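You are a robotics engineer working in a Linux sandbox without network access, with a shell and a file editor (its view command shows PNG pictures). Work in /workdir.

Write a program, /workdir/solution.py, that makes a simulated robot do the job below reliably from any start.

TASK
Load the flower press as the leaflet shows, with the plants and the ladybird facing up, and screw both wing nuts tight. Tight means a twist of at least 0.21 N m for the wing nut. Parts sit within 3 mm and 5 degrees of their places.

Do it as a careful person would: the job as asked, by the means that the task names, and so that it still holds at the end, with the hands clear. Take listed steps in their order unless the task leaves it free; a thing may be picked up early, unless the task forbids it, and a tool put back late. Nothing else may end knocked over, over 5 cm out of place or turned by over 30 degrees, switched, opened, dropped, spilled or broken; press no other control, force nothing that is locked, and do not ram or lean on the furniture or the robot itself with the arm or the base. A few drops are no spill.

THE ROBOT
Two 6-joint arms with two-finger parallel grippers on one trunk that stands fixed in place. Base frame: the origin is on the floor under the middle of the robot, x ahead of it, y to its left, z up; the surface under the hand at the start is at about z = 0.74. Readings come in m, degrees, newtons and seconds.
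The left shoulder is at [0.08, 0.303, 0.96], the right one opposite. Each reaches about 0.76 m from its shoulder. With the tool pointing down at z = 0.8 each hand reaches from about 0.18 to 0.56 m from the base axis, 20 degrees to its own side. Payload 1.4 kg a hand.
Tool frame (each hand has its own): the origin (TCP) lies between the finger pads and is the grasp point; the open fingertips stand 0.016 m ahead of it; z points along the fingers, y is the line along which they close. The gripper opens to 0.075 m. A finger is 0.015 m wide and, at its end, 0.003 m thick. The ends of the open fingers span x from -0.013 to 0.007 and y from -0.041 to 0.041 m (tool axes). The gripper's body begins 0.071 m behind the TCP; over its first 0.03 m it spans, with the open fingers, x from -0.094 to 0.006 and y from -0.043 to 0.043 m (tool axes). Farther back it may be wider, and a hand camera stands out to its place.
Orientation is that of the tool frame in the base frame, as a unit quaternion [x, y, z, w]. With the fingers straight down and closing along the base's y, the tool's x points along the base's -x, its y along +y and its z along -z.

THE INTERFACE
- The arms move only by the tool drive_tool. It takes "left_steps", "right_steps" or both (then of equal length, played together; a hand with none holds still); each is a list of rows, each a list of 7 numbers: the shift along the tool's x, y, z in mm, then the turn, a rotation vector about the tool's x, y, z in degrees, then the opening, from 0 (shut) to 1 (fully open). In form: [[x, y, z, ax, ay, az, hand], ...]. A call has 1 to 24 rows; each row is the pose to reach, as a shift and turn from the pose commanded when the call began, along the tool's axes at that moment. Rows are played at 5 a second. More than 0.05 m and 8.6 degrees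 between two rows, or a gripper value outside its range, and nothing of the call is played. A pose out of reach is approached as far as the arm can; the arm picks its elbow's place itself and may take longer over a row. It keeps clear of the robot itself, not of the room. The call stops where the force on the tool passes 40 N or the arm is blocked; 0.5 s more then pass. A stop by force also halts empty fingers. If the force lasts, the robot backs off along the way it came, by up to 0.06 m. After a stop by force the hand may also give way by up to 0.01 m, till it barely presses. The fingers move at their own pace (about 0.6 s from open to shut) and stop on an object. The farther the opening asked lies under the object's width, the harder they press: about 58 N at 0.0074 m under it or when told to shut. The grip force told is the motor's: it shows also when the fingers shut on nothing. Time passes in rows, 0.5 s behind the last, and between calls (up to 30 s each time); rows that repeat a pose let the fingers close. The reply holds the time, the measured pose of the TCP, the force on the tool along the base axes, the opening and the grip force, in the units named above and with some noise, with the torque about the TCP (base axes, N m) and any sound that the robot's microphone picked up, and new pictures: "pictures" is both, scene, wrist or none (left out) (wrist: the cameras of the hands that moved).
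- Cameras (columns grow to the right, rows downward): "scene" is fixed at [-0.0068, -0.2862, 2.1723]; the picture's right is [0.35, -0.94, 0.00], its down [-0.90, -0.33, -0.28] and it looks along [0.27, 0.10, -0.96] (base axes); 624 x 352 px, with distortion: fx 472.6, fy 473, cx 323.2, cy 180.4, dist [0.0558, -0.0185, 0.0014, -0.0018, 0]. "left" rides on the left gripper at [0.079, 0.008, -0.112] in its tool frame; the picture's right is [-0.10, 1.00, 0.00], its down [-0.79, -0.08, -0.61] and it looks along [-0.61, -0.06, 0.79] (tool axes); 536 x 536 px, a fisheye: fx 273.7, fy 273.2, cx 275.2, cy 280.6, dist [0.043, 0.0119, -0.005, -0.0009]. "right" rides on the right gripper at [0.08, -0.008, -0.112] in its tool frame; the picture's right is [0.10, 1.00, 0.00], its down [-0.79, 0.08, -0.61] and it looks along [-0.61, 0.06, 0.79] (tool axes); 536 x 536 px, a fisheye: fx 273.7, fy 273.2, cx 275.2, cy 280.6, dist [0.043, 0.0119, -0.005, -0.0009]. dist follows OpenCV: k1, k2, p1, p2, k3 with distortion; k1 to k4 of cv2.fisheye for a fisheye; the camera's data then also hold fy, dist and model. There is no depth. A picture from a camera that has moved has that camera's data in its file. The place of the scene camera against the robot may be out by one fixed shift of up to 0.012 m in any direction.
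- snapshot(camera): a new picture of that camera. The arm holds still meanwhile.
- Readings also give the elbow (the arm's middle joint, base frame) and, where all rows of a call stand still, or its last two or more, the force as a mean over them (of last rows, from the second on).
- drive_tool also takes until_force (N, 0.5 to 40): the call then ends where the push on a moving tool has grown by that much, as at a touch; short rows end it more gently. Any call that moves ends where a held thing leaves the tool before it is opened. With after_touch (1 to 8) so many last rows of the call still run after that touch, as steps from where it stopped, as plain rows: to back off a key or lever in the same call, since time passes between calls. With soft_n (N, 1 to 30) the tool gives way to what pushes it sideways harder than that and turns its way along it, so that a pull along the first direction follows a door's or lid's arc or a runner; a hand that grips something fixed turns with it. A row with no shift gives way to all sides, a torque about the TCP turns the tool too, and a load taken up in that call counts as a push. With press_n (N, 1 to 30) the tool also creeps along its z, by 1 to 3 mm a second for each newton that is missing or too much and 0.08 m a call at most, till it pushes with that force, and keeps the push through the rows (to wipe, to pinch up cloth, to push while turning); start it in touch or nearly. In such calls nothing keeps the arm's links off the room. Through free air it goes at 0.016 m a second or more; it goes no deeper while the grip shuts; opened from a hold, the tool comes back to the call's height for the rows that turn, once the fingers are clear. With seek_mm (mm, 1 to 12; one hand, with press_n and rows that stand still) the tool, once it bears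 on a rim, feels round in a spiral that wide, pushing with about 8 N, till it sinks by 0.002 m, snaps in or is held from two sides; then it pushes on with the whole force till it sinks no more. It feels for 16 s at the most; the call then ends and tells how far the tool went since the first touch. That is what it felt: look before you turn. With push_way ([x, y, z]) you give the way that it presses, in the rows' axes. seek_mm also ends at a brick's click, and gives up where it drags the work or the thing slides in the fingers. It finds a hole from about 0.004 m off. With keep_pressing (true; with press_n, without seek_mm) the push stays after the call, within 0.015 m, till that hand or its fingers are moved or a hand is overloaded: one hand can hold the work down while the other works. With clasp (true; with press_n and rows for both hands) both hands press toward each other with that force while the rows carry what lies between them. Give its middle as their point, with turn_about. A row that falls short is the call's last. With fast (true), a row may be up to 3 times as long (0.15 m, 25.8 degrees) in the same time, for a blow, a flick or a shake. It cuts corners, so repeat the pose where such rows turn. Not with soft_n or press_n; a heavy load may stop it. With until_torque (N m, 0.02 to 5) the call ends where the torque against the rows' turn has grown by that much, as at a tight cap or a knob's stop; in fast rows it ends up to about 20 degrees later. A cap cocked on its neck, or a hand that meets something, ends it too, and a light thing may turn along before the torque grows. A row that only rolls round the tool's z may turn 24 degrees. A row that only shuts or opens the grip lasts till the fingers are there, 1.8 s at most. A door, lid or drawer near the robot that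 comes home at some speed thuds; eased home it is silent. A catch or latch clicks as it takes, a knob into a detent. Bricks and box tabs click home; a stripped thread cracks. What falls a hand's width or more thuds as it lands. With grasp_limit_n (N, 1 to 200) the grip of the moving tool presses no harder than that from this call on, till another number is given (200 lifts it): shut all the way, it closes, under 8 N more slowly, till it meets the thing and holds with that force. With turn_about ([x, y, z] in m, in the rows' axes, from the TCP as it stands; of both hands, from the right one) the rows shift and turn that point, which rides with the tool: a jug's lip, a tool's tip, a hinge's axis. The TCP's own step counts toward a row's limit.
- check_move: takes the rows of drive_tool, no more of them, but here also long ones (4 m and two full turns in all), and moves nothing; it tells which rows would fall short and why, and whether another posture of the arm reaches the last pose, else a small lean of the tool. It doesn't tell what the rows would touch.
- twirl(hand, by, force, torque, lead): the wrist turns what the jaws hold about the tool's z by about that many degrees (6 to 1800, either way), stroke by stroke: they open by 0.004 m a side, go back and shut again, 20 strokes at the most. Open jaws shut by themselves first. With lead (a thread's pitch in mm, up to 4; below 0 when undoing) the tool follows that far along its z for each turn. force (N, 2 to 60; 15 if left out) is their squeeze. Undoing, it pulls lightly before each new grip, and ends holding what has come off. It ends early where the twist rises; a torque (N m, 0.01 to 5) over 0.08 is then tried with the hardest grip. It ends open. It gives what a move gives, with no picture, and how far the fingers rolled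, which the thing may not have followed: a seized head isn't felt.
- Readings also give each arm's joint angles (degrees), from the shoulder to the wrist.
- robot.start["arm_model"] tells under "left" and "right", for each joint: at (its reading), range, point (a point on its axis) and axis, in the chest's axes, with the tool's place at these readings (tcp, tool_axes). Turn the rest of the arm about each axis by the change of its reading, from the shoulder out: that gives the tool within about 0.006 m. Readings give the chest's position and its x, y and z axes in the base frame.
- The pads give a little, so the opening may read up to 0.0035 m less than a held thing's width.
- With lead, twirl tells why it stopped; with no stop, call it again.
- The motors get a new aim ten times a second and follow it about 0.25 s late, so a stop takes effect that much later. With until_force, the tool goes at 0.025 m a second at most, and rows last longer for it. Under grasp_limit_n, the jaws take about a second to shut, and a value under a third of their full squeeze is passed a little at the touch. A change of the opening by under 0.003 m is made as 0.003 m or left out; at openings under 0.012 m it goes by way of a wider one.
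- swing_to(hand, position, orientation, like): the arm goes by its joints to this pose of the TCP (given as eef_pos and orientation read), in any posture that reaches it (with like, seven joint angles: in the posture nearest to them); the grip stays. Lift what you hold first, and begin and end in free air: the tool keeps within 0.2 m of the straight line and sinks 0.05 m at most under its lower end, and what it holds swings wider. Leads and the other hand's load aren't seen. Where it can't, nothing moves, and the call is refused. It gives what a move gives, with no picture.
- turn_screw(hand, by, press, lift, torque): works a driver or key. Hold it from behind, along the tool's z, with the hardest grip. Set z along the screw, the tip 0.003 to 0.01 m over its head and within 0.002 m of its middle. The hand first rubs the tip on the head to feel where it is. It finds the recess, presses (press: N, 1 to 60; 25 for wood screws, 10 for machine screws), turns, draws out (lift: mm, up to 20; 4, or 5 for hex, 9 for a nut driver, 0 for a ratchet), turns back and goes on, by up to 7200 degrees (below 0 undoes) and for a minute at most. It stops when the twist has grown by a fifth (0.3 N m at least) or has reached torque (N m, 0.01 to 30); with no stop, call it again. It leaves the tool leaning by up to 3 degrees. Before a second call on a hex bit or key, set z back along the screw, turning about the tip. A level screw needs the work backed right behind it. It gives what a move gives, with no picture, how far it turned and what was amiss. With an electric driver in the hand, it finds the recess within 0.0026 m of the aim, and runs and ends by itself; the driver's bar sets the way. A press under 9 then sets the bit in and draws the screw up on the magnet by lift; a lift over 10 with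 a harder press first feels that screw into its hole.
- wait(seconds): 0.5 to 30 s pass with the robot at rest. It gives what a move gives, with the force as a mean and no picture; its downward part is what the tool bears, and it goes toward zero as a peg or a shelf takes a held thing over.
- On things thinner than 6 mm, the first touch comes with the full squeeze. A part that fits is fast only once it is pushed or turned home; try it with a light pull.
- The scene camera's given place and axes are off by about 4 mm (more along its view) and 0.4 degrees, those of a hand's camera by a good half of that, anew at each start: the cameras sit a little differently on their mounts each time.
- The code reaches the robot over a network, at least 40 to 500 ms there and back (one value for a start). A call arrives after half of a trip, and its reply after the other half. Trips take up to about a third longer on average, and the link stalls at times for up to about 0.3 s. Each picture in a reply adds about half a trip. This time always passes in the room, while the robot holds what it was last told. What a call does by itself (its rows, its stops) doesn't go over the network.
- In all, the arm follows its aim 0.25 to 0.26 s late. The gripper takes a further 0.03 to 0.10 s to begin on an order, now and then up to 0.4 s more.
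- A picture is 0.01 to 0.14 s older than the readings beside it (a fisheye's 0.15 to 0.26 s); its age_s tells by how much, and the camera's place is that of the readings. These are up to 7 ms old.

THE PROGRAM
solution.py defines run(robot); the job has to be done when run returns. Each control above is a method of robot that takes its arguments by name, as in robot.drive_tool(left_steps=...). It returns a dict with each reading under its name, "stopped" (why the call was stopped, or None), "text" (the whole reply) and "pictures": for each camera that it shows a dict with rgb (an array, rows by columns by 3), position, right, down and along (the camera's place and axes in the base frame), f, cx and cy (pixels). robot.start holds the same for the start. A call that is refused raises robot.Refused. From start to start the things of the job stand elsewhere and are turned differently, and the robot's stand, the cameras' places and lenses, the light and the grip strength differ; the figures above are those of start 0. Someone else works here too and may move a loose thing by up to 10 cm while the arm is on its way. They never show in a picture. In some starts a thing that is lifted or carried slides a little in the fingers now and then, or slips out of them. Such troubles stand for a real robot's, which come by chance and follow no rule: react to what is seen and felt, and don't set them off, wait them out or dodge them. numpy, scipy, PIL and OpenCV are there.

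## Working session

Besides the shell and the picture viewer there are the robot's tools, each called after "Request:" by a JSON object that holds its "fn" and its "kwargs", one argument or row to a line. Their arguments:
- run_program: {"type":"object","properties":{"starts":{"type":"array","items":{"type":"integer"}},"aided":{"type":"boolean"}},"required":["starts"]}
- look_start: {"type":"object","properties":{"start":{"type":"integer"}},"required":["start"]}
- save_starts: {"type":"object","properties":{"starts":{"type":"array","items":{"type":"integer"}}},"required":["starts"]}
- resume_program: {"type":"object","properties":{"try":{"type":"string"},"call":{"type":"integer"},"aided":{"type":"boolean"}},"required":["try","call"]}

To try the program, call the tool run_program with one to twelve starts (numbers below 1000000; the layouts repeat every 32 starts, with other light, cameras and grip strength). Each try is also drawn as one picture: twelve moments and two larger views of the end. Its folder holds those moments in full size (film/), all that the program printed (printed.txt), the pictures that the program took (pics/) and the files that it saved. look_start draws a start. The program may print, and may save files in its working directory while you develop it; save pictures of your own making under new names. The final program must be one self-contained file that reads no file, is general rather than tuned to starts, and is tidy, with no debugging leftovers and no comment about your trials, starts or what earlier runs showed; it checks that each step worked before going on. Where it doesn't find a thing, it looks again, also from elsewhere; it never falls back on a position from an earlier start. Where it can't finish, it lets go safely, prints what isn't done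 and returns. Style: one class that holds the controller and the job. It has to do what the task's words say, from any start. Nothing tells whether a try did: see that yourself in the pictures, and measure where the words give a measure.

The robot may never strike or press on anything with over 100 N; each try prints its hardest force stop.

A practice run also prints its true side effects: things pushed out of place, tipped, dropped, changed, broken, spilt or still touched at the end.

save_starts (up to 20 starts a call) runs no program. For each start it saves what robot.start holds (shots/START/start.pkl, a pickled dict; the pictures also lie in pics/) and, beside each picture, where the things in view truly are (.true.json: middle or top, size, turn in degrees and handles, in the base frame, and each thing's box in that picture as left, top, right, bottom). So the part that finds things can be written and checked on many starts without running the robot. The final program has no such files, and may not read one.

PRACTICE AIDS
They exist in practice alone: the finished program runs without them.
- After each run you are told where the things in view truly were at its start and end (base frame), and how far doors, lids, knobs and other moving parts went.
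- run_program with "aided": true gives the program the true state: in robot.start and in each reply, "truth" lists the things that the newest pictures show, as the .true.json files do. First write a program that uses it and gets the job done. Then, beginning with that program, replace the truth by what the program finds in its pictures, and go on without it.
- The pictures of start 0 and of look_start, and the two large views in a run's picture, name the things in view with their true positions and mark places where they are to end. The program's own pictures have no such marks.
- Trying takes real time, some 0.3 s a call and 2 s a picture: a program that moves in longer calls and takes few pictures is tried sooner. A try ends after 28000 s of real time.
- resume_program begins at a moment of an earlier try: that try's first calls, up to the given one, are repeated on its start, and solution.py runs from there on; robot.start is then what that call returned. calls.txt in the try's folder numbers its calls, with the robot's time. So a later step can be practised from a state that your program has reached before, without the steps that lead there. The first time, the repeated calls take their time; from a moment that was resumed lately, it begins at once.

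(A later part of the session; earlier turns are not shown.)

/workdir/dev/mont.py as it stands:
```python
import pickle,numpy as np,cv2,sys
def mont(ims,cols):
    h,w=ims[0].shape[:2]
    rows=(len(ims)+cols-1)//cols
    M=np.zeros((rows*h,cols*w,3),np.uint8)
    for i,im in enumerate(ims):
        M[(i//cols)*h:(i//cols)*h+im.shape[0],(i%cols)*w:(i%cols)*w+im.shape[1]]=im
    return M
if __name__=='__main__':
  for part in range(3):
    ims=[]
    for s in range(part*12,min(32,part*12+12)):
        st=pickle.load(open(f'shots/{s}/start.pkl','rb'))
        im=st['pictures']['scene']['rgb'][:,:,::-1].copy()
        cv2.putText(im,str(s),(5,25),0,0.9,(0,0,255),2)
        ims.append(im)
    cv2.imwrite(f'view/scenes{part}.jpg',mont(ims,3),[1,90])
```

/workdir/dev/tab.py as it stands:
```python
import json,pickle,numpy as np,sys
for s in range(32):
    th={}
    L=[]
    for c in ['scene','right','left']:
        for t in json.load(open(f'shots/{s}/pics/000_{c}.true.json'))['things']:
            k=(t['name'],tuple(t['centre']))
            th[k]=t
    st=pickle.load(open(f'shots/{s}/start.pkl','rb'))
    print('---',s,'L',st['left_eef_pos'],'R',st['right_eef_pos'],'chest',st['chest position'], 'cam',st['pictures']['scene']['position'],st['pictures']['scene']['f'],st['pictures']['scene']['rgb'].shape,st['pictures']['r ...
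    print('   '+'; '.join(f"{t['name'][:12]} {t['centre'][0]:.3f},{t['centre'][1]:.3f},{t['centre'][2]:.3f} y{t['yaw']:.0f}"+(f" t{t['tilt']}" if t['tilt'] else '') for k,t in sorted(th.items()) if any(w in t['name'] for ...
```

```bash
cd /workdir && cat dev/dbg.py dev/build.py dev/sh.py dev/truth.py; cat solution.py; python dev/tab.py | head -80
```

```text
import sys,pickle,os;sys.path.insert(0,'/workdir/dev')
from press import *
import press
np.set_printoptions(precision=2,suppress=True,linewidth=190,floatmode='fixed',sign=' ')
_f=None
def say(*a):
    global _f
    _f=_f or open('log.txt','w')
    print(*a,file=_f,flush=True)
def show(T): return '(%.1f %.1f %.1f | h%.2f rx%.2f ry%.2f)'%(*(T[:3,3]*1e3),heading(T),np.degrees(np.arcsin(T[2,1])),-np.degrees(np.arcsin(T[2,0])))
def draw(view,rgb,fits,scale=2):
    im=cv2.resize(np.asarray(rgb)[:,:,::-1],None,fx=scale,fy=scale,interpolation=cv2.INTER_CUBIC).copy()
    cs,_=cv2.findContours(cv2.resize(view.hidden,None,fx=scale,fy=scale,interpolation=0),cv2.RETR_LIST,1);cv2.drawContours(im,cs,-1,(255,0,255),1)
    for f in fits:
        for u,g,s in zip(project(view,transform(f.pose,f.edges[:,:3])),f.good,f.seen):
            if s: cv2.circle(im,tuple(np.round((u+.5)*scale-.5).astype(int)),1,(0,255,0) if g else (0,0,255),-1)
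    return im
TRACE={'load_sheet','slide_way','slide_sheet','sits_on_press','pick_sheet','thread_sheet'}
class Dbg(FlowerPress):
    n=0;calls=0;verbose=True
    def take_reply(s,r):
        super().take_reply(r);s.calls+=1
        if s.verbose or r['stopped']: say('  call',s.calls,'t',r['time'],'tool',show(s.tool()@pose(DOWN)),'w',r['right_width'],r['right_grip_force'],'F',r['right_contact_force'],r['right_ft_torque'][2],r['stopped'] or '',[l for l in r['text'].split('\n') if 'sound' in l or 'heard' in l] or '')
    def study(s,search):
        pre={k:v for k,v in s.__dict__.items() if k not in('robot','view')}
        os.makedirs('d',exist_ok=True);s.n+=1
        pickle.dump(pre,open(f'd/{s.n}.pkl','wb'))
        for b in s.slabs: b.fit=None
        super().study(search)
        L=s.slabs+([s.held] if s.held is not None else [])
        fits=[b.fit for b in L if getattr(b,'fit',None) is not None]
        fits+=[f.sheet for f in fits if hasattr(f,'sheet')]
        cv2.imwrite(f'd/{s.n}.jpg',draw(s.view,s.reply['pictures']['right']['rgb'],fits))
        say('PIC',s.n,'call',s.calls,' '.join('%s:%s%s'%(b.kind,b.seen,'(%.2f,%.0f)'%(b.fit.score,getattr(b.fit,'surprise',-1)) if getattr(b,'fit',None) is not None else '') for b in L))
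    def __getattribute__(s,n):
        f=object.__getattribute__(s,n)
        if n in TRACE:
            def g(*a,**k):
                say('>',n,s.calls,*[getattr(x,'kind',x if isinstance(x,(str,int,float)) else '') for x in a]);r=f(*a,**k)
                say('<',n,s.calls,r if not isinstance(r,SimpleNamespace) else {k:(show(v) if isinstance(v,np.ndarray) and v.shape==(4,4) else v) for k,v in r.__dict__.items()});return r
            return g
        return f
    def report(s):
        for b in s.slabs: say('   ',b.kind,show(s.slab_pose(b)))
        say('   off',s.state[OFFSET],'sag',s.state[SAG],'play',s.state[PLAY],'\n   mount',s.state[MOUNT]*[57.3,57.3,57.3,1e3,1e3,1e3],'+-',np.sqrt(np.diag(s.covariance))[MOUNT]*[57.3,57.3,57.3,1e3,1e3,1e3],'h %.1f'%(s.state[HEIGHT]*1e3),'lag',s.lag[0],s.lag[1])
def flat(x,y,z,yaw,pitch=0,roll=0): return pose(rot('z',yaw)@rot('y',pitch)@rot('x',roll)@DOWN,(x,y,z))
def load(run,i,cls=FlowerPress,study=True,search=False):
    p=cls.__new__(cls);p.__dict__.update(pickle.load(open(f'/workdir/runs/{run}/d/{i}.pkl','rb')))
    if study: FlowerPress.study(p,search)
    return p
def plan(p,T,z,size,pitch):
    xs,ys=(np.arange(-s/2,s/2,pitch) for s in size)
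    P=transform(T,np.dstack([*np.meshgrid(xs,-ys),np.full((len(ys),len(xs)),z)]))
    return sample(np.ascontiguousarray(p.reply['pictures']['right']['rgb'][:,:,::-1]),project(p.view,transform(inverse(p.view.camera),P)),cv2.INTER_CUBIC)
def restore(robot,path):
    p=Dbg(robot) if 'right' in (robot.start.get('pictures') or {}) else Dbg.__new__(Dbg)
    p.__dict__.update(pickle.load(open(path,'rb')));p.robot=robot
    return p
import glob,sys
src=''.join(open(f).read() for f in sorted(glob.glob('/workdir/src/[a-z]_*.py')))
open('/workdir/dev/press.py','w').write(src)
if 'final' in sys.argv: open('/workdir/solution.py','w').write(src)
import sys,cv2,pickle,numpy as np
sys.path.insert(0,'/workdir/dev')
from mont import mont
# sh.py RUN 1,2,3 [cols] [crop x0,y0,x1,y1] [scale] [raw]
run=sys.argv[1];idx=sys.argv[2].split(',');cols=int(sys.argv[3]) if len(sys.argv)>3 else 2
c=[int(x) for x in sys.argv[4].split(',')] if len(sys.argv)>4 else [0,0,536,400]
sc=float(sys.argv[5]) if len(sys.argv)>5 else 1
ims=[]
for i in idx:
    if 'raw' in sys.argv:
        import press
        im=np.ascontiguousarray(pickle.load(open(f'/workdir/runs/{run}/d/{i}.pkl','rb'))['reply']['pictures']['right']['rgb'][c[1]:c[3],c[0]:c[2],::-1]);im=cv2.resize(im,None,fx=sc,fy=sc,interpolation=cv2.INTER_CUBIC)
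    else:
        im=cv2.imread(f'/workdir/runs/{run}/d/{i}.jpg')[2*c[1]:2*c[3],2*c[0]:2*c[2]];im=cv2.resize(im,None,fx=sc/2,fy=sc/2,interpolation=cv2.INTER_AREA if sc<2 else cv2.INTER_CUBIC)
    cv2.putText(im,i,(4,16),0,.6,(0,255,255),2);ims.append(im)
cv2.imwrite('/workdir/view/a.jpg',mont(ims,cols),[1,92])
import json
def things(s):
    th={}
    for c in ['scene','right','left']:
        for t in json.load(open(f'/workdir/shots/{s%32}/pics/000_{c}.true.json'))['things']:
            th[(t['name'],tuple(t['centre']))]=t
    return list(th.values())
import sys;sys.path.insert(0,'/workdir/dev')
from dbg import *
def run(robot):
    p=restore(robot,'/workdir/runs/015_start0/d/8.pkl')
    for b in p.slabs: b.lean=np.eye(3);b.flat=True;b.misses=0
    p.held=None;p.set_grip(.067)
    p.find_slabs('daisy',p.tool()[:2,3]);p.report()
    try:
        for k in LEAFLET: p.load_sheet(k)
    finally:
        p.report()
        pickle.dump({k:v for k,v in p.__dict__.items() if k not in('robot','view')},open('end.pkl','wb'))
--- 0 L [0.3158, 0.3478, 0.9526] R [0.3281, -0.3499, 0.9562] chest [0.0002, 0.0, 0.96] cam [-0.0068 -0.2862  2.1723] 472.6 (352, 624, 3) (536, 536, 3) 273.7
   corrugated c 0.335,-0.022,0.754 y-100; corrugated c 0.411,-0.466,0.754 y-79; daisy blotte 0.424,-0.038,0.753 y-100; fern blotter 0.500,-0.449,0.753 y-79; flower press 0.423,-0.284,0.762 y166; ladybird boa 0.512,-0.054,0.756 y-100; wing nut 0.302,-0.557,0.747 y-14 t90; wing nut 0.588,-0.135,0.747 y-91 t90
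--- 1 L [0.2725, -0.0136, 0.9578] R [0.3174, -0.3692, 0.9562] chest [-0.0002, -0.0002, 0.9602] cam [ 0.0929 -0.2781  1.7512] 393.5 (352, 624, 3) (536, 536, 3) 273.7
   corrugated c 0.367,-0.034,0.754 y-82; corrugated c 0.394,-0.514,0.754 y-94; daisy blotte 0.457,-0.022,0.753 y-82; drying rest 0.439,-0.516,0.746 y-94; drying rest 0.457,-0.022,0.746 y-82; fern blotter 0.484,-0.519,0.753 y-94; flower press 0.491,-0.281,0.762 y7; flower press 0.705,-0.330,0.873 y-85; ladybird boa 0.546,-0.009,0.756 y-82; wing nut 0.285,-0.207,0.747 y81 t90; wing nut 0.300,-0.582,0.747 y-177 t90
--- 2 L [0.3159, 0.3464, 0.9551] R [0.2669, -0.29, 1.0237] chest [-0.0, 0.0, 0.9599] cam [-0.2856  1.4137  1.1855] 472.6 (352, 624, 3) (536, 536, 3) 273.7
   corrugated c 0.433,-0.020,0.754 y-106; corrugated c 0.537,-0.482,0.754 y-92; daisy blotte 0.520,-0.045,0.753 y-106; fern blotter 0.627,-0.485,0.753 y-92; flower press 0.500,-0.247,0.762 y-87; ladybird boa 0.606,-0.070,0.756 y-106; wing nut 0.441,-0.483,0.747 y-164 t90; wing nut 0.603,-0.313,0.747 y-94 t90
--- 3 L [0.2714, -0.0112, 0.9592] R [0.3125, -0.3769, 0.9999] chest [-0.0, -0.0001, 0.9601] cam [-0.294   0.2921  1.1344] 472.6 (352, 624, 3) (536, 536, 3) 273.7
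   corrugated c 0.306,-0.028,0.754 y-102; corrugated c 0.422,-0.453,0.754 y-108; daisy blotte 0.394,-0.047,0.753 y-102; drying rest 0.394,-0.047,0.746 y-102; drying rest 0.465,-0.467,0.746 y-108; fern blotter 0.508,-0.481,0.753 y-108; flower press 0.380,-0.314,0.762 y-177; ladybird boa 0.481,-0.066,0.756 y-102; wing nut 0.431,-0.233,0.747 y138 t90; wing nut 0.510,-0.228,0.747 y115 t90
--- 4 L [0.3162, 0.3461, 0.9561] R [0.2665, -0.2899, 1.0093] chest [0.0, 0.0, 0.9598] cam [-0.0291  1.5248  1.166 ] 472.6 (352, 624, 3) (536, 536, 3) 273.7
   corrugated c 0.320,-0.059,0.754 y-73; corrugated c 0.407,-0.516,0.754 y-83; daisy blotte 0.406,-0.033,0.753 y-73; fern blotter 0.496,-0.504,0.753 y-83; flower press 0.328,-0.314,0.762 y72; ladybird boa 0.492,-0.007,0.756 y-73; wing nut 0.507,-0.347,0.747 y172 t90; wing nut 0.534,-0.220,0.747 y94 t90
--- 5 L [0.3158, 0.3478, 0.9544] R [0.2371, -0.3486, 0.9559] chest [-0.0001, -0.0001, 0.9598] cam [-0.2757 -0.7708  1.1742] 472.6 (352, 624, 3) (536, 536, 3) 273.7
   corrugated c 0.409,-0.084,0.754 y-79; corrugated c 0.520,-0.529,0.754 y-60; daisy blotte 0.497,-0.066,0.753 y-79; fern blotter 0.597,-0.484,0.753 y-60; flower press 0.511,-0.285,0.762 y-132; ladybird boa 0.585,-0.049,0.756 y-79; wing nut 0.373,-0.350,0.747 y-8 t90; wing nut 0.413,-0.529,0.747 y87 t90
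--- 6 L [0.315, 0.3464, 0.9543] R [0.2867, -0.4214, 0.9967] chest [-0.0001, -0.0001, 0.9601] cam [0.0341 0.6815 1.2523] 472.6 (352, 624, 3) (536, 536, 3) 273.7
   corrugated c 0.402,-0.023,0.754 y-100; corrugated c 0.529,-0.522,0.754 y-52; daisy blotte 0.491,-0.039,0.753 y-100; fern blotter 0.601,-0.467,0.753 y-52; flower press 0.463,-0.321,0.762 y12; ladybird boa 0.580,-0.055,0.756 y-100; wing nut 0.511,-0.195,0.747 y-81 t90; wing nut 0.565,-0.231,0.747 y-41 t90
--- 7 L [0.3121, 0.3584, 0.9552] R [0.3365, -0.3366, 0.9564] chest [0.0, -0.0, 0.9599] cam [-0.2036 -0.7409  1.2255] 472.6 (352, 624, 3) (536, 536, 3) 273.7
   corrugated c 0.369,-0.044,0.754 y-90; corrugated c 0.509,-0.402,0.754 y-101; daisy blotte 0.459,-0.044,0.753 y-90; fern blotter 0.598,-0.420,0.753 y-101; flower press 0.549,-0.205,0.762 y-154; ladybird boa 0.549,-0.044,0.756 y-90; wing nut 0.368,-0.286,0.747 y-150 t90; wing nut 0.429,-0.387,0.747 y-75 t90
--- 8 L [0.3139, 0.3528, 0.9534] R [0.235, -0.3132, 0.9558] chest [-0.0001, -0.0002, 0.9601] cam [0.1622 0.1405 1.8324] 353.7 (352, 624, 3) (536, 536, 3) 273.7
   corrugated c 0.430,-0.025,0.754 y-96; corrugated c 0.533,-0.509,0.754 y-101; daisy blotte 0.520,-0.035,0.753 y-96; fern blotter 0.621,-0.526,0.753 y-101; flower press 0.473,-0.172,0.762 y-7; ladybird boa 0.609,-0.045,0.756 y-96; wing nut 0.482,-0.266,0.747 y-149 t90; wing nut 0.498,-0.370,0.747 y27 t90
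--- 9 L [0.2692, -0.0047, 0.9847] R [0.2446, -0.3071, 0.956] chest [-0.0, 0.0, 0.96] cam [-0.0039  1.1601  1.4385] 472.6 (352, 624, 3) (536, 536, 3) 273.7
   corrugated c 0.475,-0.087,0.754 y-76; corrugated c 0.499,-0.474,0.754 y-76; daisy blotte 0.562,-0.066,0.753 y-76; drying rest 0.542,-0.463,0.746 y-76; drying rest 0.562,-0.066,0.746 y-76; fern blotter 0.586,-0.452,0.753 y-76; flower press 0.441,-0.333,0.762 y-180; ladybird boa 0.649,-0.045,0.756 y-76; wing nut 0.364,-0.124,0.747 y-43 t90; wing nut 0.465,-0.597,0.747 y99 t90
--- 10 L [0.3154, 0.3468, 0.956] R [0.2936, -0.3776, 0.9559] chest [-0.0002, 0.0001, 0.9599] cam [ 0.1858 -0.0126  1.8602] 472.6 (352, 624, 3) (536, 536, 3) 273.7
   corrugated c 0.433,-0.085,0.754 y-74; corrugated c 0.515,-0.439,0.754 y-102; daisy blotte 0.520,-0.059,0.753 y-74; fern blotter 0.603,-0.458,0.753 y-102; flower press 0.390,-0.373,0.762 y89; ladybird boa 0.606,-0.034,0.756 y-74; wing nut 0.525,-0.230,0.747 y141 t90; wing nut 0.579,-0.272,0.747 y-179 t90
--- 11 L [0.3154, 0.3469, 0.9513] R [0.2327, -0.3579, 0.9547] chest [0.0001, -0.0001, 0.9598] cam [-0.3238 -0.7842  1.1196] 472.6 (352, 624, 3) (536, 536, 3) 273.7
   corrugated c 0.358,-0.155,0.754 y-60; corrugated c 0.393,-0.552,0.754 y-67; daisy blotte 0.436,-0.110,0.753 y-60; fern blotter 0.476,-0.516,0.753 y-67; flower press 0.526,-0.331,0.762 y-88; ladybird boa 0.514,-0.064,0.756 y-60; wing nut 0.336,-0.318,0.747 y147 t90; wing nut 0.418,-0.345,0.747 y-178 t90
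--- 12 L [0.3154, 0.3471, 0.954] R [0.3073, -0.3284, 0.976] chest [0.0001, 0.0001, 0.96] cam [-0.2036 -0.7673  1.1892] 472.6 (352, 624, 3) (536, 536, 3) 273.7
   corrugated c 0.439,-0.066,0.754 y-98; corrugated c 0.519,-0.460,0.754 y-85; daisy blotte 0.528,-0.078,0.753 y-98; fern blotter 0.609,-0.452,0.753 y-85; flower press 0.397,-0.433,0.762 y-57; ladybird boa 0.617,-0.090,0.756 y-98; wing nut 0.420,-0.241,0.747 y21 t90; wing nut 0.495,-0.313,0.747 y72 t90
--- 13 L [0.2645, -0.0513, 0.9601] R [0.2553, -0.2987, 1.0166] chest [-0.0002, -0.0001, 0.9598] cam [0.0871 0.458  1.0565] 472.6 (352, 624, 3) (536, 536, 3) 273.7
   corrugated c 0.366,-0.084,0.754 y-85; corrugated c 0.427,-0.532,0.754 y-100; daisy blotte 0.455,-0.076,0.753 y-85; drying rest 0.455,-0.076,0.746 y-85; fern blotter 0.516,-0.548,0.753 y-100; flower press 0.417,-0.328,0.762 y-99; ladybird boa 0.545,-0.067,0.756 y-85; wing nut 0.345,-0.341,0.747 y-61 t90; wing nut 0.587,-0.466,0.747 y-81 t90
--- 14 L [0.3162, 0.3467, 0.9543] R [0.1849, -0.627, 0.9571] chest [-0.0001, -0.0001, 0.96] cam [-0.2839 -0.7397  1.233 ] 472.6 (352, 624, 3) (536, 536, 3) 273.7
   corrugated c 0.442,-0.079,0.754 y-66; corrugated c 0.458,-0.466,0.754 y-110; daisy blotte 0.524,-0.042,0.753 y-66; fern blotter 0.542,-0.497,0.753 y-110; flower press 0.470,-0.270,0.762 y-120; ladybird boa 0.606,-0.005,0.756 y-66; wing nut 0.356,-0.528,0.747 y-135 t90; wing nut 0.397,-0.613,0.747 y-91 t90
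--- 15 L [0.267, -0.048, 0.96] R [0.3036, -0.4209, 0.9558] chest [0.0, 0.0001, 0.9599] cam [0.0779 0.5325 1.0396] 472.6 (352, 624, 3) (536, 536, 3) 273.7
   corrugated c 0.377,-0.076,0.754 y-68; corrugated c 0.431,-0.494,0.754 y-87; daisy blotte 0.460,-0.041,0.753 y-68; drying rest 0.460,-0.041,0.746 y-68; drying rest 0.476,-0.492,0.746 y-87; fern blotter 0.521,-0.489,0.753 y-87; flower press 0.502,-0.293,0.762 y-164; ladybird boa 0.543,-0.007,0.756 y-68; wing nut 0.332,-0.512,0.747 y0 t90; wing nut 0.617,-0.352,0.747 y76 t90
--- 16 L [0.2692, -0.0139, 0.9586] R [0.263, -0.2944, 0.9815] chest [-0.0, 0.0, 0.96] cam [0.2576 0.5226 1.1127] 448.0 (352, 624, 3) (536, 536, 3) 273.7
   corrugated c 0.285,-0.057,0.754 y-89; corrugated c 0.383,-0.470,0.754 y-90; daisy blotte 0.375,-0.056,0.753 y-89; drying rest 0.375,-0.056,0.746 y-89; drying rest 0.428,-0.470,0.746 y-90; fern blotter 0.473,-0.470,0.753 y-90; flower press 0.492,-0.293,0.762 y177; ladybird boa 0.465,-0.054,0.756 y-89; wing nut 0.318,-0.345,0.747 y99 t90; wing nut 0.524,-0.183,0.747 y-126 t90
--- 17 L [0.3134, 0.3595, 0.9814] R [0.3211, -0.3814, 0.9765] chest [0.0, 0.0, 0.96] cam [-0.2976 -0.7434  1.2067] 472.6 (352, 624, 3) (536, 536, 3) 273.7
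   corrugated c 0.395,-0.403,0.754 y-91; corrugated c 0.456,-0.022,0.754 y-93; daisy blotte 0.546,-0.027,0.753 y-93; drying rest 0.440,-0.403,0.746 y-91; fern blotter 0.485,-0.404,0.753 y-91; flower press 0.460,-0.185,0.762 y12; ladybird boa 0.635,-0.031,0.756 y-93; wing nut 0.308,-0.215,0.747 y-176 t90; wing nut 0.470,-0.263,0.747 y130 t90
--- 18 L [0.3153, 0.3468, 0.9557] R [0.1857, -0.6255, 0.9568] chest [0.0002, 0.0, 0.96] cam [0.1963 0.1218 1.8736] 291.0 (352, 624, 3) (536, 536, 3) 273.7
   corrugated c 0.452,-0.095,0.754 y-111; corrugated c 0.488,-0.553,0.754 y-111; daisy blotte 0.536,-0.127,0.753 y-111; fern blotter 0.572,-0.585,0.753 y-111; flower press 0.570,-0.292,0.762 y178; ladybird boa 0.620,-0.159,0.756 y-111; wing nut 0.367,-0.408,0.747 y-96 t90; wing nut 0.371,-0.282,0.747 y10 t90
--- 19 L [0.316, 0.3478, 0.9556] R [0.2615, -0.2941, 0.9557] chest [-0.0001, -0.0, 0.96] cam [ 0.2647 -0.1197  1.8636] 428.8 (352, 624, 3) (536, 536, 3) 273.7
   corrugated c 0.375,-0.035,0.754 y-93; corrugated c 0.449,-0.519,0.754 y-84; daisy blotte 0.465,-0.041,0.753 y-93; fern blotter 0.539,-0.509,0.753 y-84; flower press 0.506,-0.229,0.762 y-128; ladybird boa 0.555,-0.046,0.756 y-93; wing nut 0.385,-0.223,0.747 y-17 t90; wing nut 0.679,-0.311,0.747 y112 t90
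--- 20 L [0.3141, 0.3587, 0.9549] R [0.2809, -0.387, 0.9878] chest [-0.0, 0.0001, 0.96] cam [-0.2353 -0.753   1.0677] 472.6 (352, 624, 3) (536, 536, 3) 273.7
   corrugated c 0.437,-0.068,0.754 y-94; corrugated c 0.561,-0.475,0.754 y-93; daisy blotte 0.527,-0.075,0.753 y-94; fern blotter 0.651,-0.479,0.753 y-93; flower press 0.503,-0.276,0.762 y-45; ladybird boa 0.616,-0.082,0.756 y-94; wing nut 0.487,-0.439,0.747 y-6 t90; wing nut 0.636,-0.202,0.747 y-52 t90
--- 21 L [0.3169, 0.3483, 0.955] R [0.2632, -0.4047, 0.9559] chest [0.0001, 0.0, 0.9602] cam [-0.4236  0.8743  1.323 ] 472.6 (352, 624, 3) (536, 536, 3) 273.7
   corrugated c 0.375,-0.059,0.754 y-90; corrugated c 0.460,-0.492,0.754 y-109; daisy blotte 0.465,-0.059,0.753 y-90; fern blotter 0.545,-0.522,0.753 y-109; flower press 0.495,-0.266,0.762 y-172; ladybird boa 0.555,-0.059,0.756 y-90; wing nut 0.323,-0.472,0.747 y40 t90; wing nut 0.349,-0.387,0.747 y25 t90
--- 22 L [0.2694, -0.0142, 0.959] R [0.2338, -0.3148, 0.9941] chest [-0.0, 0.0001, 0.9601] cam [0.391  0.5125 1.0395] 472.6 (352, 624, 3) (536, 536, 3) 273.7
   corrugated c 0.429,-0.184,0.754 y-81; corrugated c 0.513,-0.520,0.754 y-96; daisy blotte 0.518,-0.170,0.753 y-81; drying rest 0.518,-0.170,0.746 y-81; fern blotter 0.603,-0.530,0.753 y-96; flower press 0.414,-0.404,0.762 y78; ladybird boa 0.607,-0.155,0.756 y-81; wing nut 0.411,-0.049,0.747 y75 t90; wing nut 0.508,-0.364,0.747 y12 t90
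--- 23 L [0.315, 0.3473, 0.9544] R [0.1859, -0.6231, 0.955] chest [-0.0001, 0.0001, 0.9599] cam [0.1545 0.0838 1.8452] 331.5 (352, 624, 3) (536, 536, 3) 273.7
   corrugated c 0.401,-0.002,0.754 y-105; corrugated c 0.454,-0.445,0.754 y-94; daisy blotte 0.487,-0.026,0.753 y-105; fern blotter 0.544,-0.451,0.753 y-94; flower press 0.493,-0.260,0.762 y150; ladybird boa 0.574,-0.050,0.756 y-105; wing nut 0.338,-0.521,0.747 y19 t90; wing nut 0.355,-0.439,0.747 y-69 t90
--- 24 L [0.2716, -0.0084, 0.9589] R [0.2603, -0.3487, 0.9554] chest [-0.0001, -0.0, 0.96] cam [ 0.1622 -0.3494  1.7213] 345.0 (352, 624, 3) (536, 536, 3) 273.7
   corrugated c 0.310,-0.035,0.754 y-84; corrugated c 0.345,-0.481,0.754 y-58; daisy blotte 0.399,-0.024,0.753 y-84; drying rest 0.383,-0.457,0.746 y-58; drying rest 0.399,-0.024,0.746 y-84; fern blotter 0.421,-0.433,0.753 y-58; flower press 0.447,-0.251,0.762 y-140; ladybird boa 0.489,-0.014,0.756 y-84; wing nut 0.244,-0.460,0.747 y138 t90; wing nut 0.287,-0.299,0.747 y-144 t90
--- 25 L [0.3157, 0.3474, 0.953] R [0.2534, -0.3007, 0.9557] chest [-0.0001, -0.0001, 0.9599] cam [0.065  0.7542 1.0901] 472.6 (352, 624, 3) (536, 536, 3) 273.7
   corrugated c 0.366,-0.371,0.754 y-120; corrugated c 0.445,-0.055,0.754 y-82; daisy blotte 0.534,-0.043,0.753 y-82; fern blotter 0.444,-0.416,0.753 y-120; flower press 0.457,-0.221,0.762 y7; ladybird boa 0.623,-0.030,0.756 y-82; wing nut 0.289,-0.517,0.747 y135 t90; wing nut 0.317,-0.609,0.747 y-6 t90
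--- 26 L [0.2725, 0.0008, 0.9591] R [0.3195, -0.4227, 0.9561] chest [-0.0, 0.0001, 0.9598] cam [0.3326 0.5384 1.1006] 472.6 (352, 624, 3) (536, 536, 3) 273.7
   corrugated c 0.364,-0.058,0.754 y-114; corrugated c 0.458,-0.490,0.754 y-112; daisy blotte 0.446,-0.094,0.753 y-114; drying rest 0.446,-0.094,0.746 y-114; drying rest 0.499,-0.506,0.746 y-112; fern blotter 0.541,-0.523,0.753 y-112; flower press 0.419,-0.322,0.762 y-17; ladybird boa 0.529,-0.131,0.756 y-114; wing nut 0.414,-0.233,0.747 y-149 t90; wing nut 0.625,-0.364,0.747 y92 t90
--- 27 L [0.3163, 0.3472, 0.9564] R [0.2803, -0.3682, 1.0075] chest [-0.0, 0.0002, 0.9599] cam [ 0.1203 -0.24    2.2002] 472.6 (352, 624, 3) (536, 536, 3) 273.7
   corrugated c 0.443,-0.103,0.754 y-94; corrugated c 0.504,-0.488,0.754 y-82; daisy blotte 0.532,-0.110,0.753 y-94; fern blotter 0.593,-0.475,0.753 y-82; flower press 0.582,-0.255,0.762 y8; ladybird boa 0.622,-0.116,0.756 y-94; wing nut 0.353,-0.545,0.747 y82 t90; wing nut 0.462,-0.292,0.747 y-11 t90
--- 28 L [0.3161, 0.3476, 0.9546] R [0.186, -0.626, 0.9574] chest [0.0002, 0.0, 0.9599] cam [ 0.1086 -0.2109  1.8404] 472.6 (352, 624, 3) (536, 536, 3) 273.7
   corrugated c 0.354,-0.046,0.754 y-99; corrugated c 0.396,-0.476,0.754 y-89; daisy blotte 0.443,-0.061,0.753 y-99; fern blotter 0.486,-0.474,0.753 y-89; flower press 0.425,-0.262,0.762 y-134; ladybird boa 0.531,-0.075,0.756 y-99; wing nut 0.327,-0.392,0.747 y71 t90; wing nut 0.387,-0.600,0.747 y-152 t90
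--- 29 L [0.3159, 0.3464, 0.9555] R [0.3187, -0.3363, 0.9563] chest [0.0001, 0.0001, 0.9601] cam [ 0.0374 -0.2257  2.1603] 472.6 (352, 624, 3) (536, 536, 3) 273.7
   corrugated c 0.439,-0.055,0.754 y-86; corrugated c 0.520,-0.463,0.754 y-92; daisy blotte 0.529,-0.049,0.753 y-86; fern blotter 0.610,-0.467,0.753 y-92; flower press 0.422,-0.359,0.762 y-90; ladybird boa 0.619,-0.043,0.756 y-86; wing nut 0.444,-0.220,0.747 y114 t90; wing nut 0.566,-0.273,0.747 y171 t90
--- 30 L [0.2704, -0.0285, 0.9602] R [0.2979, -0.367, 1.022] chest [0.0001, 0.0, 0.9601] cam [ 0.0353 -0.3405  2.1292] 472.6 (352, 624, 3) (536, 536, 3) 273.7
   corrugated c 0.349,-0.005,0.754 y-107; corrugated c 0.460,-0.490,0.754 y-77; daisy blotte 0.435,-0.032,0.753 y-107; drying rest 0.435,-0.032,0.746 y-107; drying rest 0.504,-0.481,0.746 y-77; fern blotter 0.548,-0.471,0.753 y-77; flower press 0.412,-0.270,0.762 y102; ladybird boa 0.521,-0.059,0.756 y-107; wing nut 0.307,-0.168,0.747 y-4 t90; wing nut 0.324,-0.594,0.747 y128 t90
--- 31 L [0.3135, 0.3585, 0.9532] R [0.1987, -0.6206, 0.9596] chest [-0.0003, -0.0001, 0.9601] cam [ 0.2349 -0.2411  1.8667] 425.4 (352, 624, 3) (536, 536, 3) 273.7
   corrugated c 0.517,-0.060,0.754 y-65; corrugated c 0.542,-0.523,0.754 y-85; daisy blotte 0.599,-0.022,0.753 y-65; fern blotter 0.632,-0.515,0.753 y-85; flower press 0.574,-0.288,0.762 y-178; ladybird boa 0.680,0.017,0.756 y-65; wing nut 0.420,-0.139,0.747 y179 t90; wing nut 0.566,-0.379,0.747 y-77 t90
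```

View /workdir/start0/pics/000_scene.png

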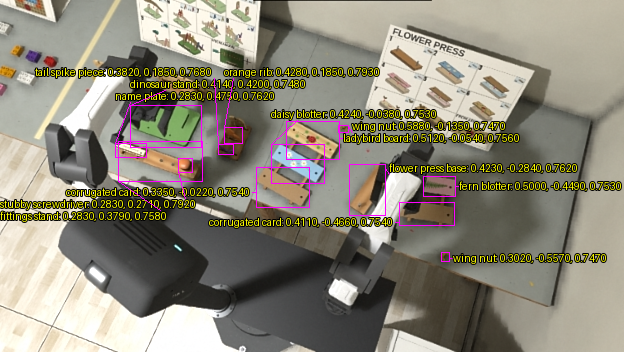

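```bash
cd /workdir && ls runs runs/016_start0 runs/016_start0/d runs/005* && cat runs/016_start0/log.txt | cut -c1-200 | tail -60; cat dev/show.py
```

```text
runs:
002_start1
004_start0
005_start0
006_start0
006_start28
006_start3
007_start0
008_start0
009_start0
010_start0
011_start0
012_start0
012_start3
013_start0
014_start0
015_start0
016_start0

runs/005_start0:
calls.txt
film
film.png
log.pkl
pics
printed.txt
solution.py

runs/016_start0:
calls.txt
d
end.pkl
film
film.png
log.txt
pics
printed.txt
solution.py

runs/016_start0/d:
10.jpg
10.pkl
11.jpg
11.pkl
12.jpg
12.pkl
13.jpg
13.pkl
14.jpg
14.pkl
8.jpg
8.pkl
9.jpg
9.pkl
   mount [-0.09 -0.09 -0.03 -0.67  0.85 -0.01] +- [ 0.11  0.20  0.24  0.77  0.97  1.13] h -0.2 lag [-0.39 -1.23 -0.97 -0.52 -0.63 -0.48] [ 0.29  1.24  0.72  0.61  0.69  0.55]
> load_sheet 25 daisy
> pick_sheet 25 daisy 
  call 26 t 69.6 tool (411.5 -333.4 795.9 | h-14.03 rx7.89 ry0.37) w 0.0667 0.0 F [-0.1, -0.1, 1.7] 0.02  
  call 27 t 70.9 tool (411.5 -333.4 795.9 | h-14.03 rx7.88 ry0.37) w 0.0667 0.1 F [0.1, 0.2, 0.9] 0.03  
PIC 9 call 27 base:False(0.48,-1) ladybird:True(0.99,8) card:None fern:None card:True(1.00,5) daisy:True(0.99,8)
  call 28 t 73.3 tool (414.0 -334.2 778.4 | h-13.95 rx7.94 ry0.27) w 0.0667 0.0 F [-0.6, -0.6, 2.3] 0.04  
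  call 29 t 75.5 tool (412.6 -334.0 763.6 | h-14.04 rx7.96 ry0.15) w 0.0667 0.0 F [-0.4, 1.2, 3.6] 0.06  
  call 30 t 77.2 tool (413.0 -334.0 763.7 | h-14.05 rx7.97 ry0.10) w 0.0667 0.5 F [-0.9, 1.0, 0.4] 0.0  
  call 31 t 78.9 tool (413.0 -334.1 763.8 | h-13.99 rx7.97 ry0.08) w 0.0667 0.6 F [-1.1, -0.8, 0.4] -0.04  
  call 32 t 80.6 tool (412.9 -334.4 763.8 | h-14.11 rx7.97 ry0.07) w 0.0667 0.6 F [0.5, 0.2, 1.6] 0.02  
  call 33 t 82.3 tool (412.9 -334.4 763.8 | h-14.11 rx7.96 ry0.07) w 0.0667 0.1 F [2.2, -0.4, 1.4] 0.05  
  call 34 t 83.9 tool (412.9 -334.5 763.5 | h-14.14 rx7.97 ry0.02) w 0.0667 0.4 F [1.3, 0.8, 3.6] -0.02  
  call 35 t 85.6 tool (413.3 -334.2 763.3 | h-14.14 rx8.08 ry0.03) w 0.0667 0.2 F [-3.2, 1.1, 1.7] 0.03  
  call 36 t 88.9 tool (414.7 -331.9 763.9 | h-14.13 rx8.95 ry-0.18) w 0.0527 15.8 F [-0.2, 0.7, 1.4] -0.01  
  call 37 t 90.9 tool (415.4 -331.5 793.0 | h-14.21 rx9.14 ry-0.37) w 0.0529 16.2 F [0.0, -0.2, -2.0] -0.01  
< pick_sheet 37 True
> thread_sheet 37 daisy 0
  call 38 t 93.0 tool (416.8 -330.2 812.9 | h-14.83 rx8.89 ry0.34) w 0.0529 15.6 F [-2.7, 0.5, 0.0] 0.01  
  call 39 t 94.3 tool (416.8 -330.2 812.9 | h-14.83 rx8.89 ry0.34) w 0.0529 16.3 F [-3.6, 0.3, 0.2] 0.0  
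PIC 10 call 39 base:True(1.00,3) ladybird:True(1.00,1) card:None fern:None card:True(1.00,2) daisy:True(0.97,-1)
  call 40 t 98.0 tool (427.2 -286.1 799.7 | h-14.08 rx9.51 ry0.41) w 0.0529 16.0 F [-0.4, -1.2, 1.8] 0.0  
  call 41 t 99.3 tool (427.2 -286.1 799.7 | h-14.08 rx9.51 ry0.42) w 0.0529 16.8 F [0.6, -0.6, 1.4] -0.02  
PIC 11 call 41 base:None ladybird:True(0.97,0) card:None fern:True(1.00,0) card:True(0.99,1) daisy:True(0.98,-1)
  call 42 t 101.3 tool (427.4 -285.8 800.0 | h-14.04 rx9.48 ry0.34) w 0.0529 16.4 F [-1.3, -0.7, 0.1] 0.03  
  call 43 t 102.9 tool (427.3 -284.1 800.0 | h-14.02 rx9.49 ry0.40) w 0.0529 15.6 F [-1.5, -0.5, -0.9] 0.0  
  call 44 t 105.2 tool (427.5 -283.5 796.3 | h-13.54 rx9.86 ry0.20) w 0.0529 15.3 F [-0.7, 0.7, 1.4] 0.01  
  call 45 t 106.8 tool (427.7 -284.1 796.4 | h-14.04 rx9.86 ry0.23) w 0.0529 15.8 F [-0.2, -0.3, -1.2] 0.02  
  call 46 t 109.1 tool (427.9 -284.5 793.7 | h-14.05 rx9.99 ry-0.19) w 0.0529 15.8 F [0.2, 0.7, 0.7] -0.04  
  call 47 t 111.3 tool (428.2 -284.3 789.9 | h-14.08 rx9.94 ry0.32) w 0.0529 16.0 F [-4.7, 1.0, 0.2] -0.02  
  call 48 t 114.0 tool (427.9 -284.2 774.1 | h-13.99 rx9.97 ry0.08) w 0.0529 15.7 F [0.4, 0.3, 1.9] -0.05  
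< thread_sheet 48 True
  call 49 t 115.7 tool (427.9 -284.2 774.1 | h-13.99 rx9.97 ry0.08) w 0.0629 0.0 F [-1.0, 0.7, 1.3] -0.02  
  call 50 t 118.5 tool (427.1 -283.9 812.2 | h-14.04 rx9.88 ry0.49) w 0.0629 0.0 F [-0.4, -0.5, -2.0] -0.01  
> sits_on_press 50 daisy
  call 51 t 119.7 tool (427.1 -283.9 812.2 | h-14.04 rx9.88 ry0.49) w 0.0629 0.1 F [0.3, 1.3, -2.4] -0.01  
PIC 12 call 51 base:True(0.99,3) ladybird:True(0.98,1) card:None fern:True(1.00,0) card:True(0.99,3)
< sits_on_press 51 True
< load_sheet 51 None
> load_sheet 51 card
> pick_sheet 51 card 
  call 52 t 125.2 tool (419.8 -461.7 797.4 | h-78.85 rx-0.06 ry0.30) w 0.0667 0.0 F [0.3, 1.1, 1.3] 0.01  
  call 53 t 126.5 tool (419.8 -461.7 797.4 | h-78.85 rx-0.05 ry0.30) w 0.0667 0.2 F [0.2, 1.0, 0.8] 0.05  
PIC 13 call 53 base:None ladybird:None card:None fern:True(0.98,1) card:True(0.98,3)
  call 54 t 128.8 tool (420.7 -462.9 780.3 | h-78.88 rx0.09 ry-0.34) w 0.0667 0.1 F [-0.4, -0.4, 2.3] 0.03  
  call 55 t 131.0 tool (419.9 -462.9 763.2 | h-78.81 rx-0.22 ry-0.03) w 0.0667 0.1 F [-1.0, 1.1, 2.5] 0.02  
  call 56 t 134.1 tool (420.0 -463.1 761.6 | h-78.82 rx-0.11 ry-0.12) w 0.0537 10.2 F [-2.0, 1.6, 2.6] 0.01  
  call 57 t 136.1 tool (419.8 -462.9 789.3 | h-78.82 rx-0.26 ry-0.08) w 0.0537 10.6 F [0.2, 0.2, -1.1] 0.01  
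< pick_sheet 57 True
> thread_sheet 57 card 0
  call 58 t 140.0 tool (417.9 -330.5 811.6 | h-14.30 rx0.06 ry0.07) w 0.0537 11.1 F [4.5, 0.0, -1.2] -0.03  
  call 59 t 141.2 tool (417.9 -330.5 811.6 | h-14.30 rx0.06 ry0.07) w 0.0537 10.9 F [4.1, -1.0, -1.9] -0.01  
PIC 14 call 59 base:None ladybird:True(0.98,0) card:None fern:None card:True(0.99,-1)
< thread_sheet 59 False
    base (432.7 -284.1 740.0 | h-14.23 rx0.00 ry-0.00)
    ladybird (520.8 -53.5 752.0 | h-100.11 rx0.00 ry-0.00)
    card (343.8 -21.8 752.0 | h-100.02 rx0.00 ry-0.00)
    fern (509.1 -448.5 752.0 | h-78.86 rx0.00 ry-0.00)
   off [-0.37 -0.65  0.84 -3.18 -1.51 -3.11] sag [ 0.00  0.10  0.08  0.35  0.81  0.00] play [-0.16 -0.02 -0.03 -0.04 -0.13 -0.03] 
   mount [-0.06 -0.11 -0.05 -0.68  0.94  0.02] +- [ 0.10  0.19  0.23  0.73  0.83  1.02] h -0.9 lag [-0.34 -1.38 -0.85 -0.58 -0.63 -0.48] [ 0.25  1.10  0.58  0.49  0.69  0.47]
import sys,pickle,cv2,numpy as np
sys.path.insert(0,'/workdir/dev')
from mont import mont
L=[l for l in pickle.load(open(sys.argv[1]+'/log.pkl','rb')) if l['r'].get('pictures')]
idx=[int(x) for x in sys.argv[2].split(',')] if len(sys.argv)>2 and sys.argv[2]!='all' else range(len(L))
cols=int(sys.argv[3]) if len(sys.argv)>3 else 3
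ims=[]
for i in idx:
  for k,c in L[i]['r']['pictures'].items():
    if k=='scene': continue
    im=c['rgb'][:,:,::-1].copy(); cv2.putText(im,f"{i} {L[i]['tag']}",(5,20),0,0.6,(0,255,255),2); ims.append(im)
cv2.imwrite('/workdir/view/a.jpg',mont(ims,cols),[1,92]); print(len(L))
```

```bash
cd /workdir && python dev/sh.py 016_start0 10,11,12,14 2 0,0,536,440 1.3
```

```text
(no output)
```

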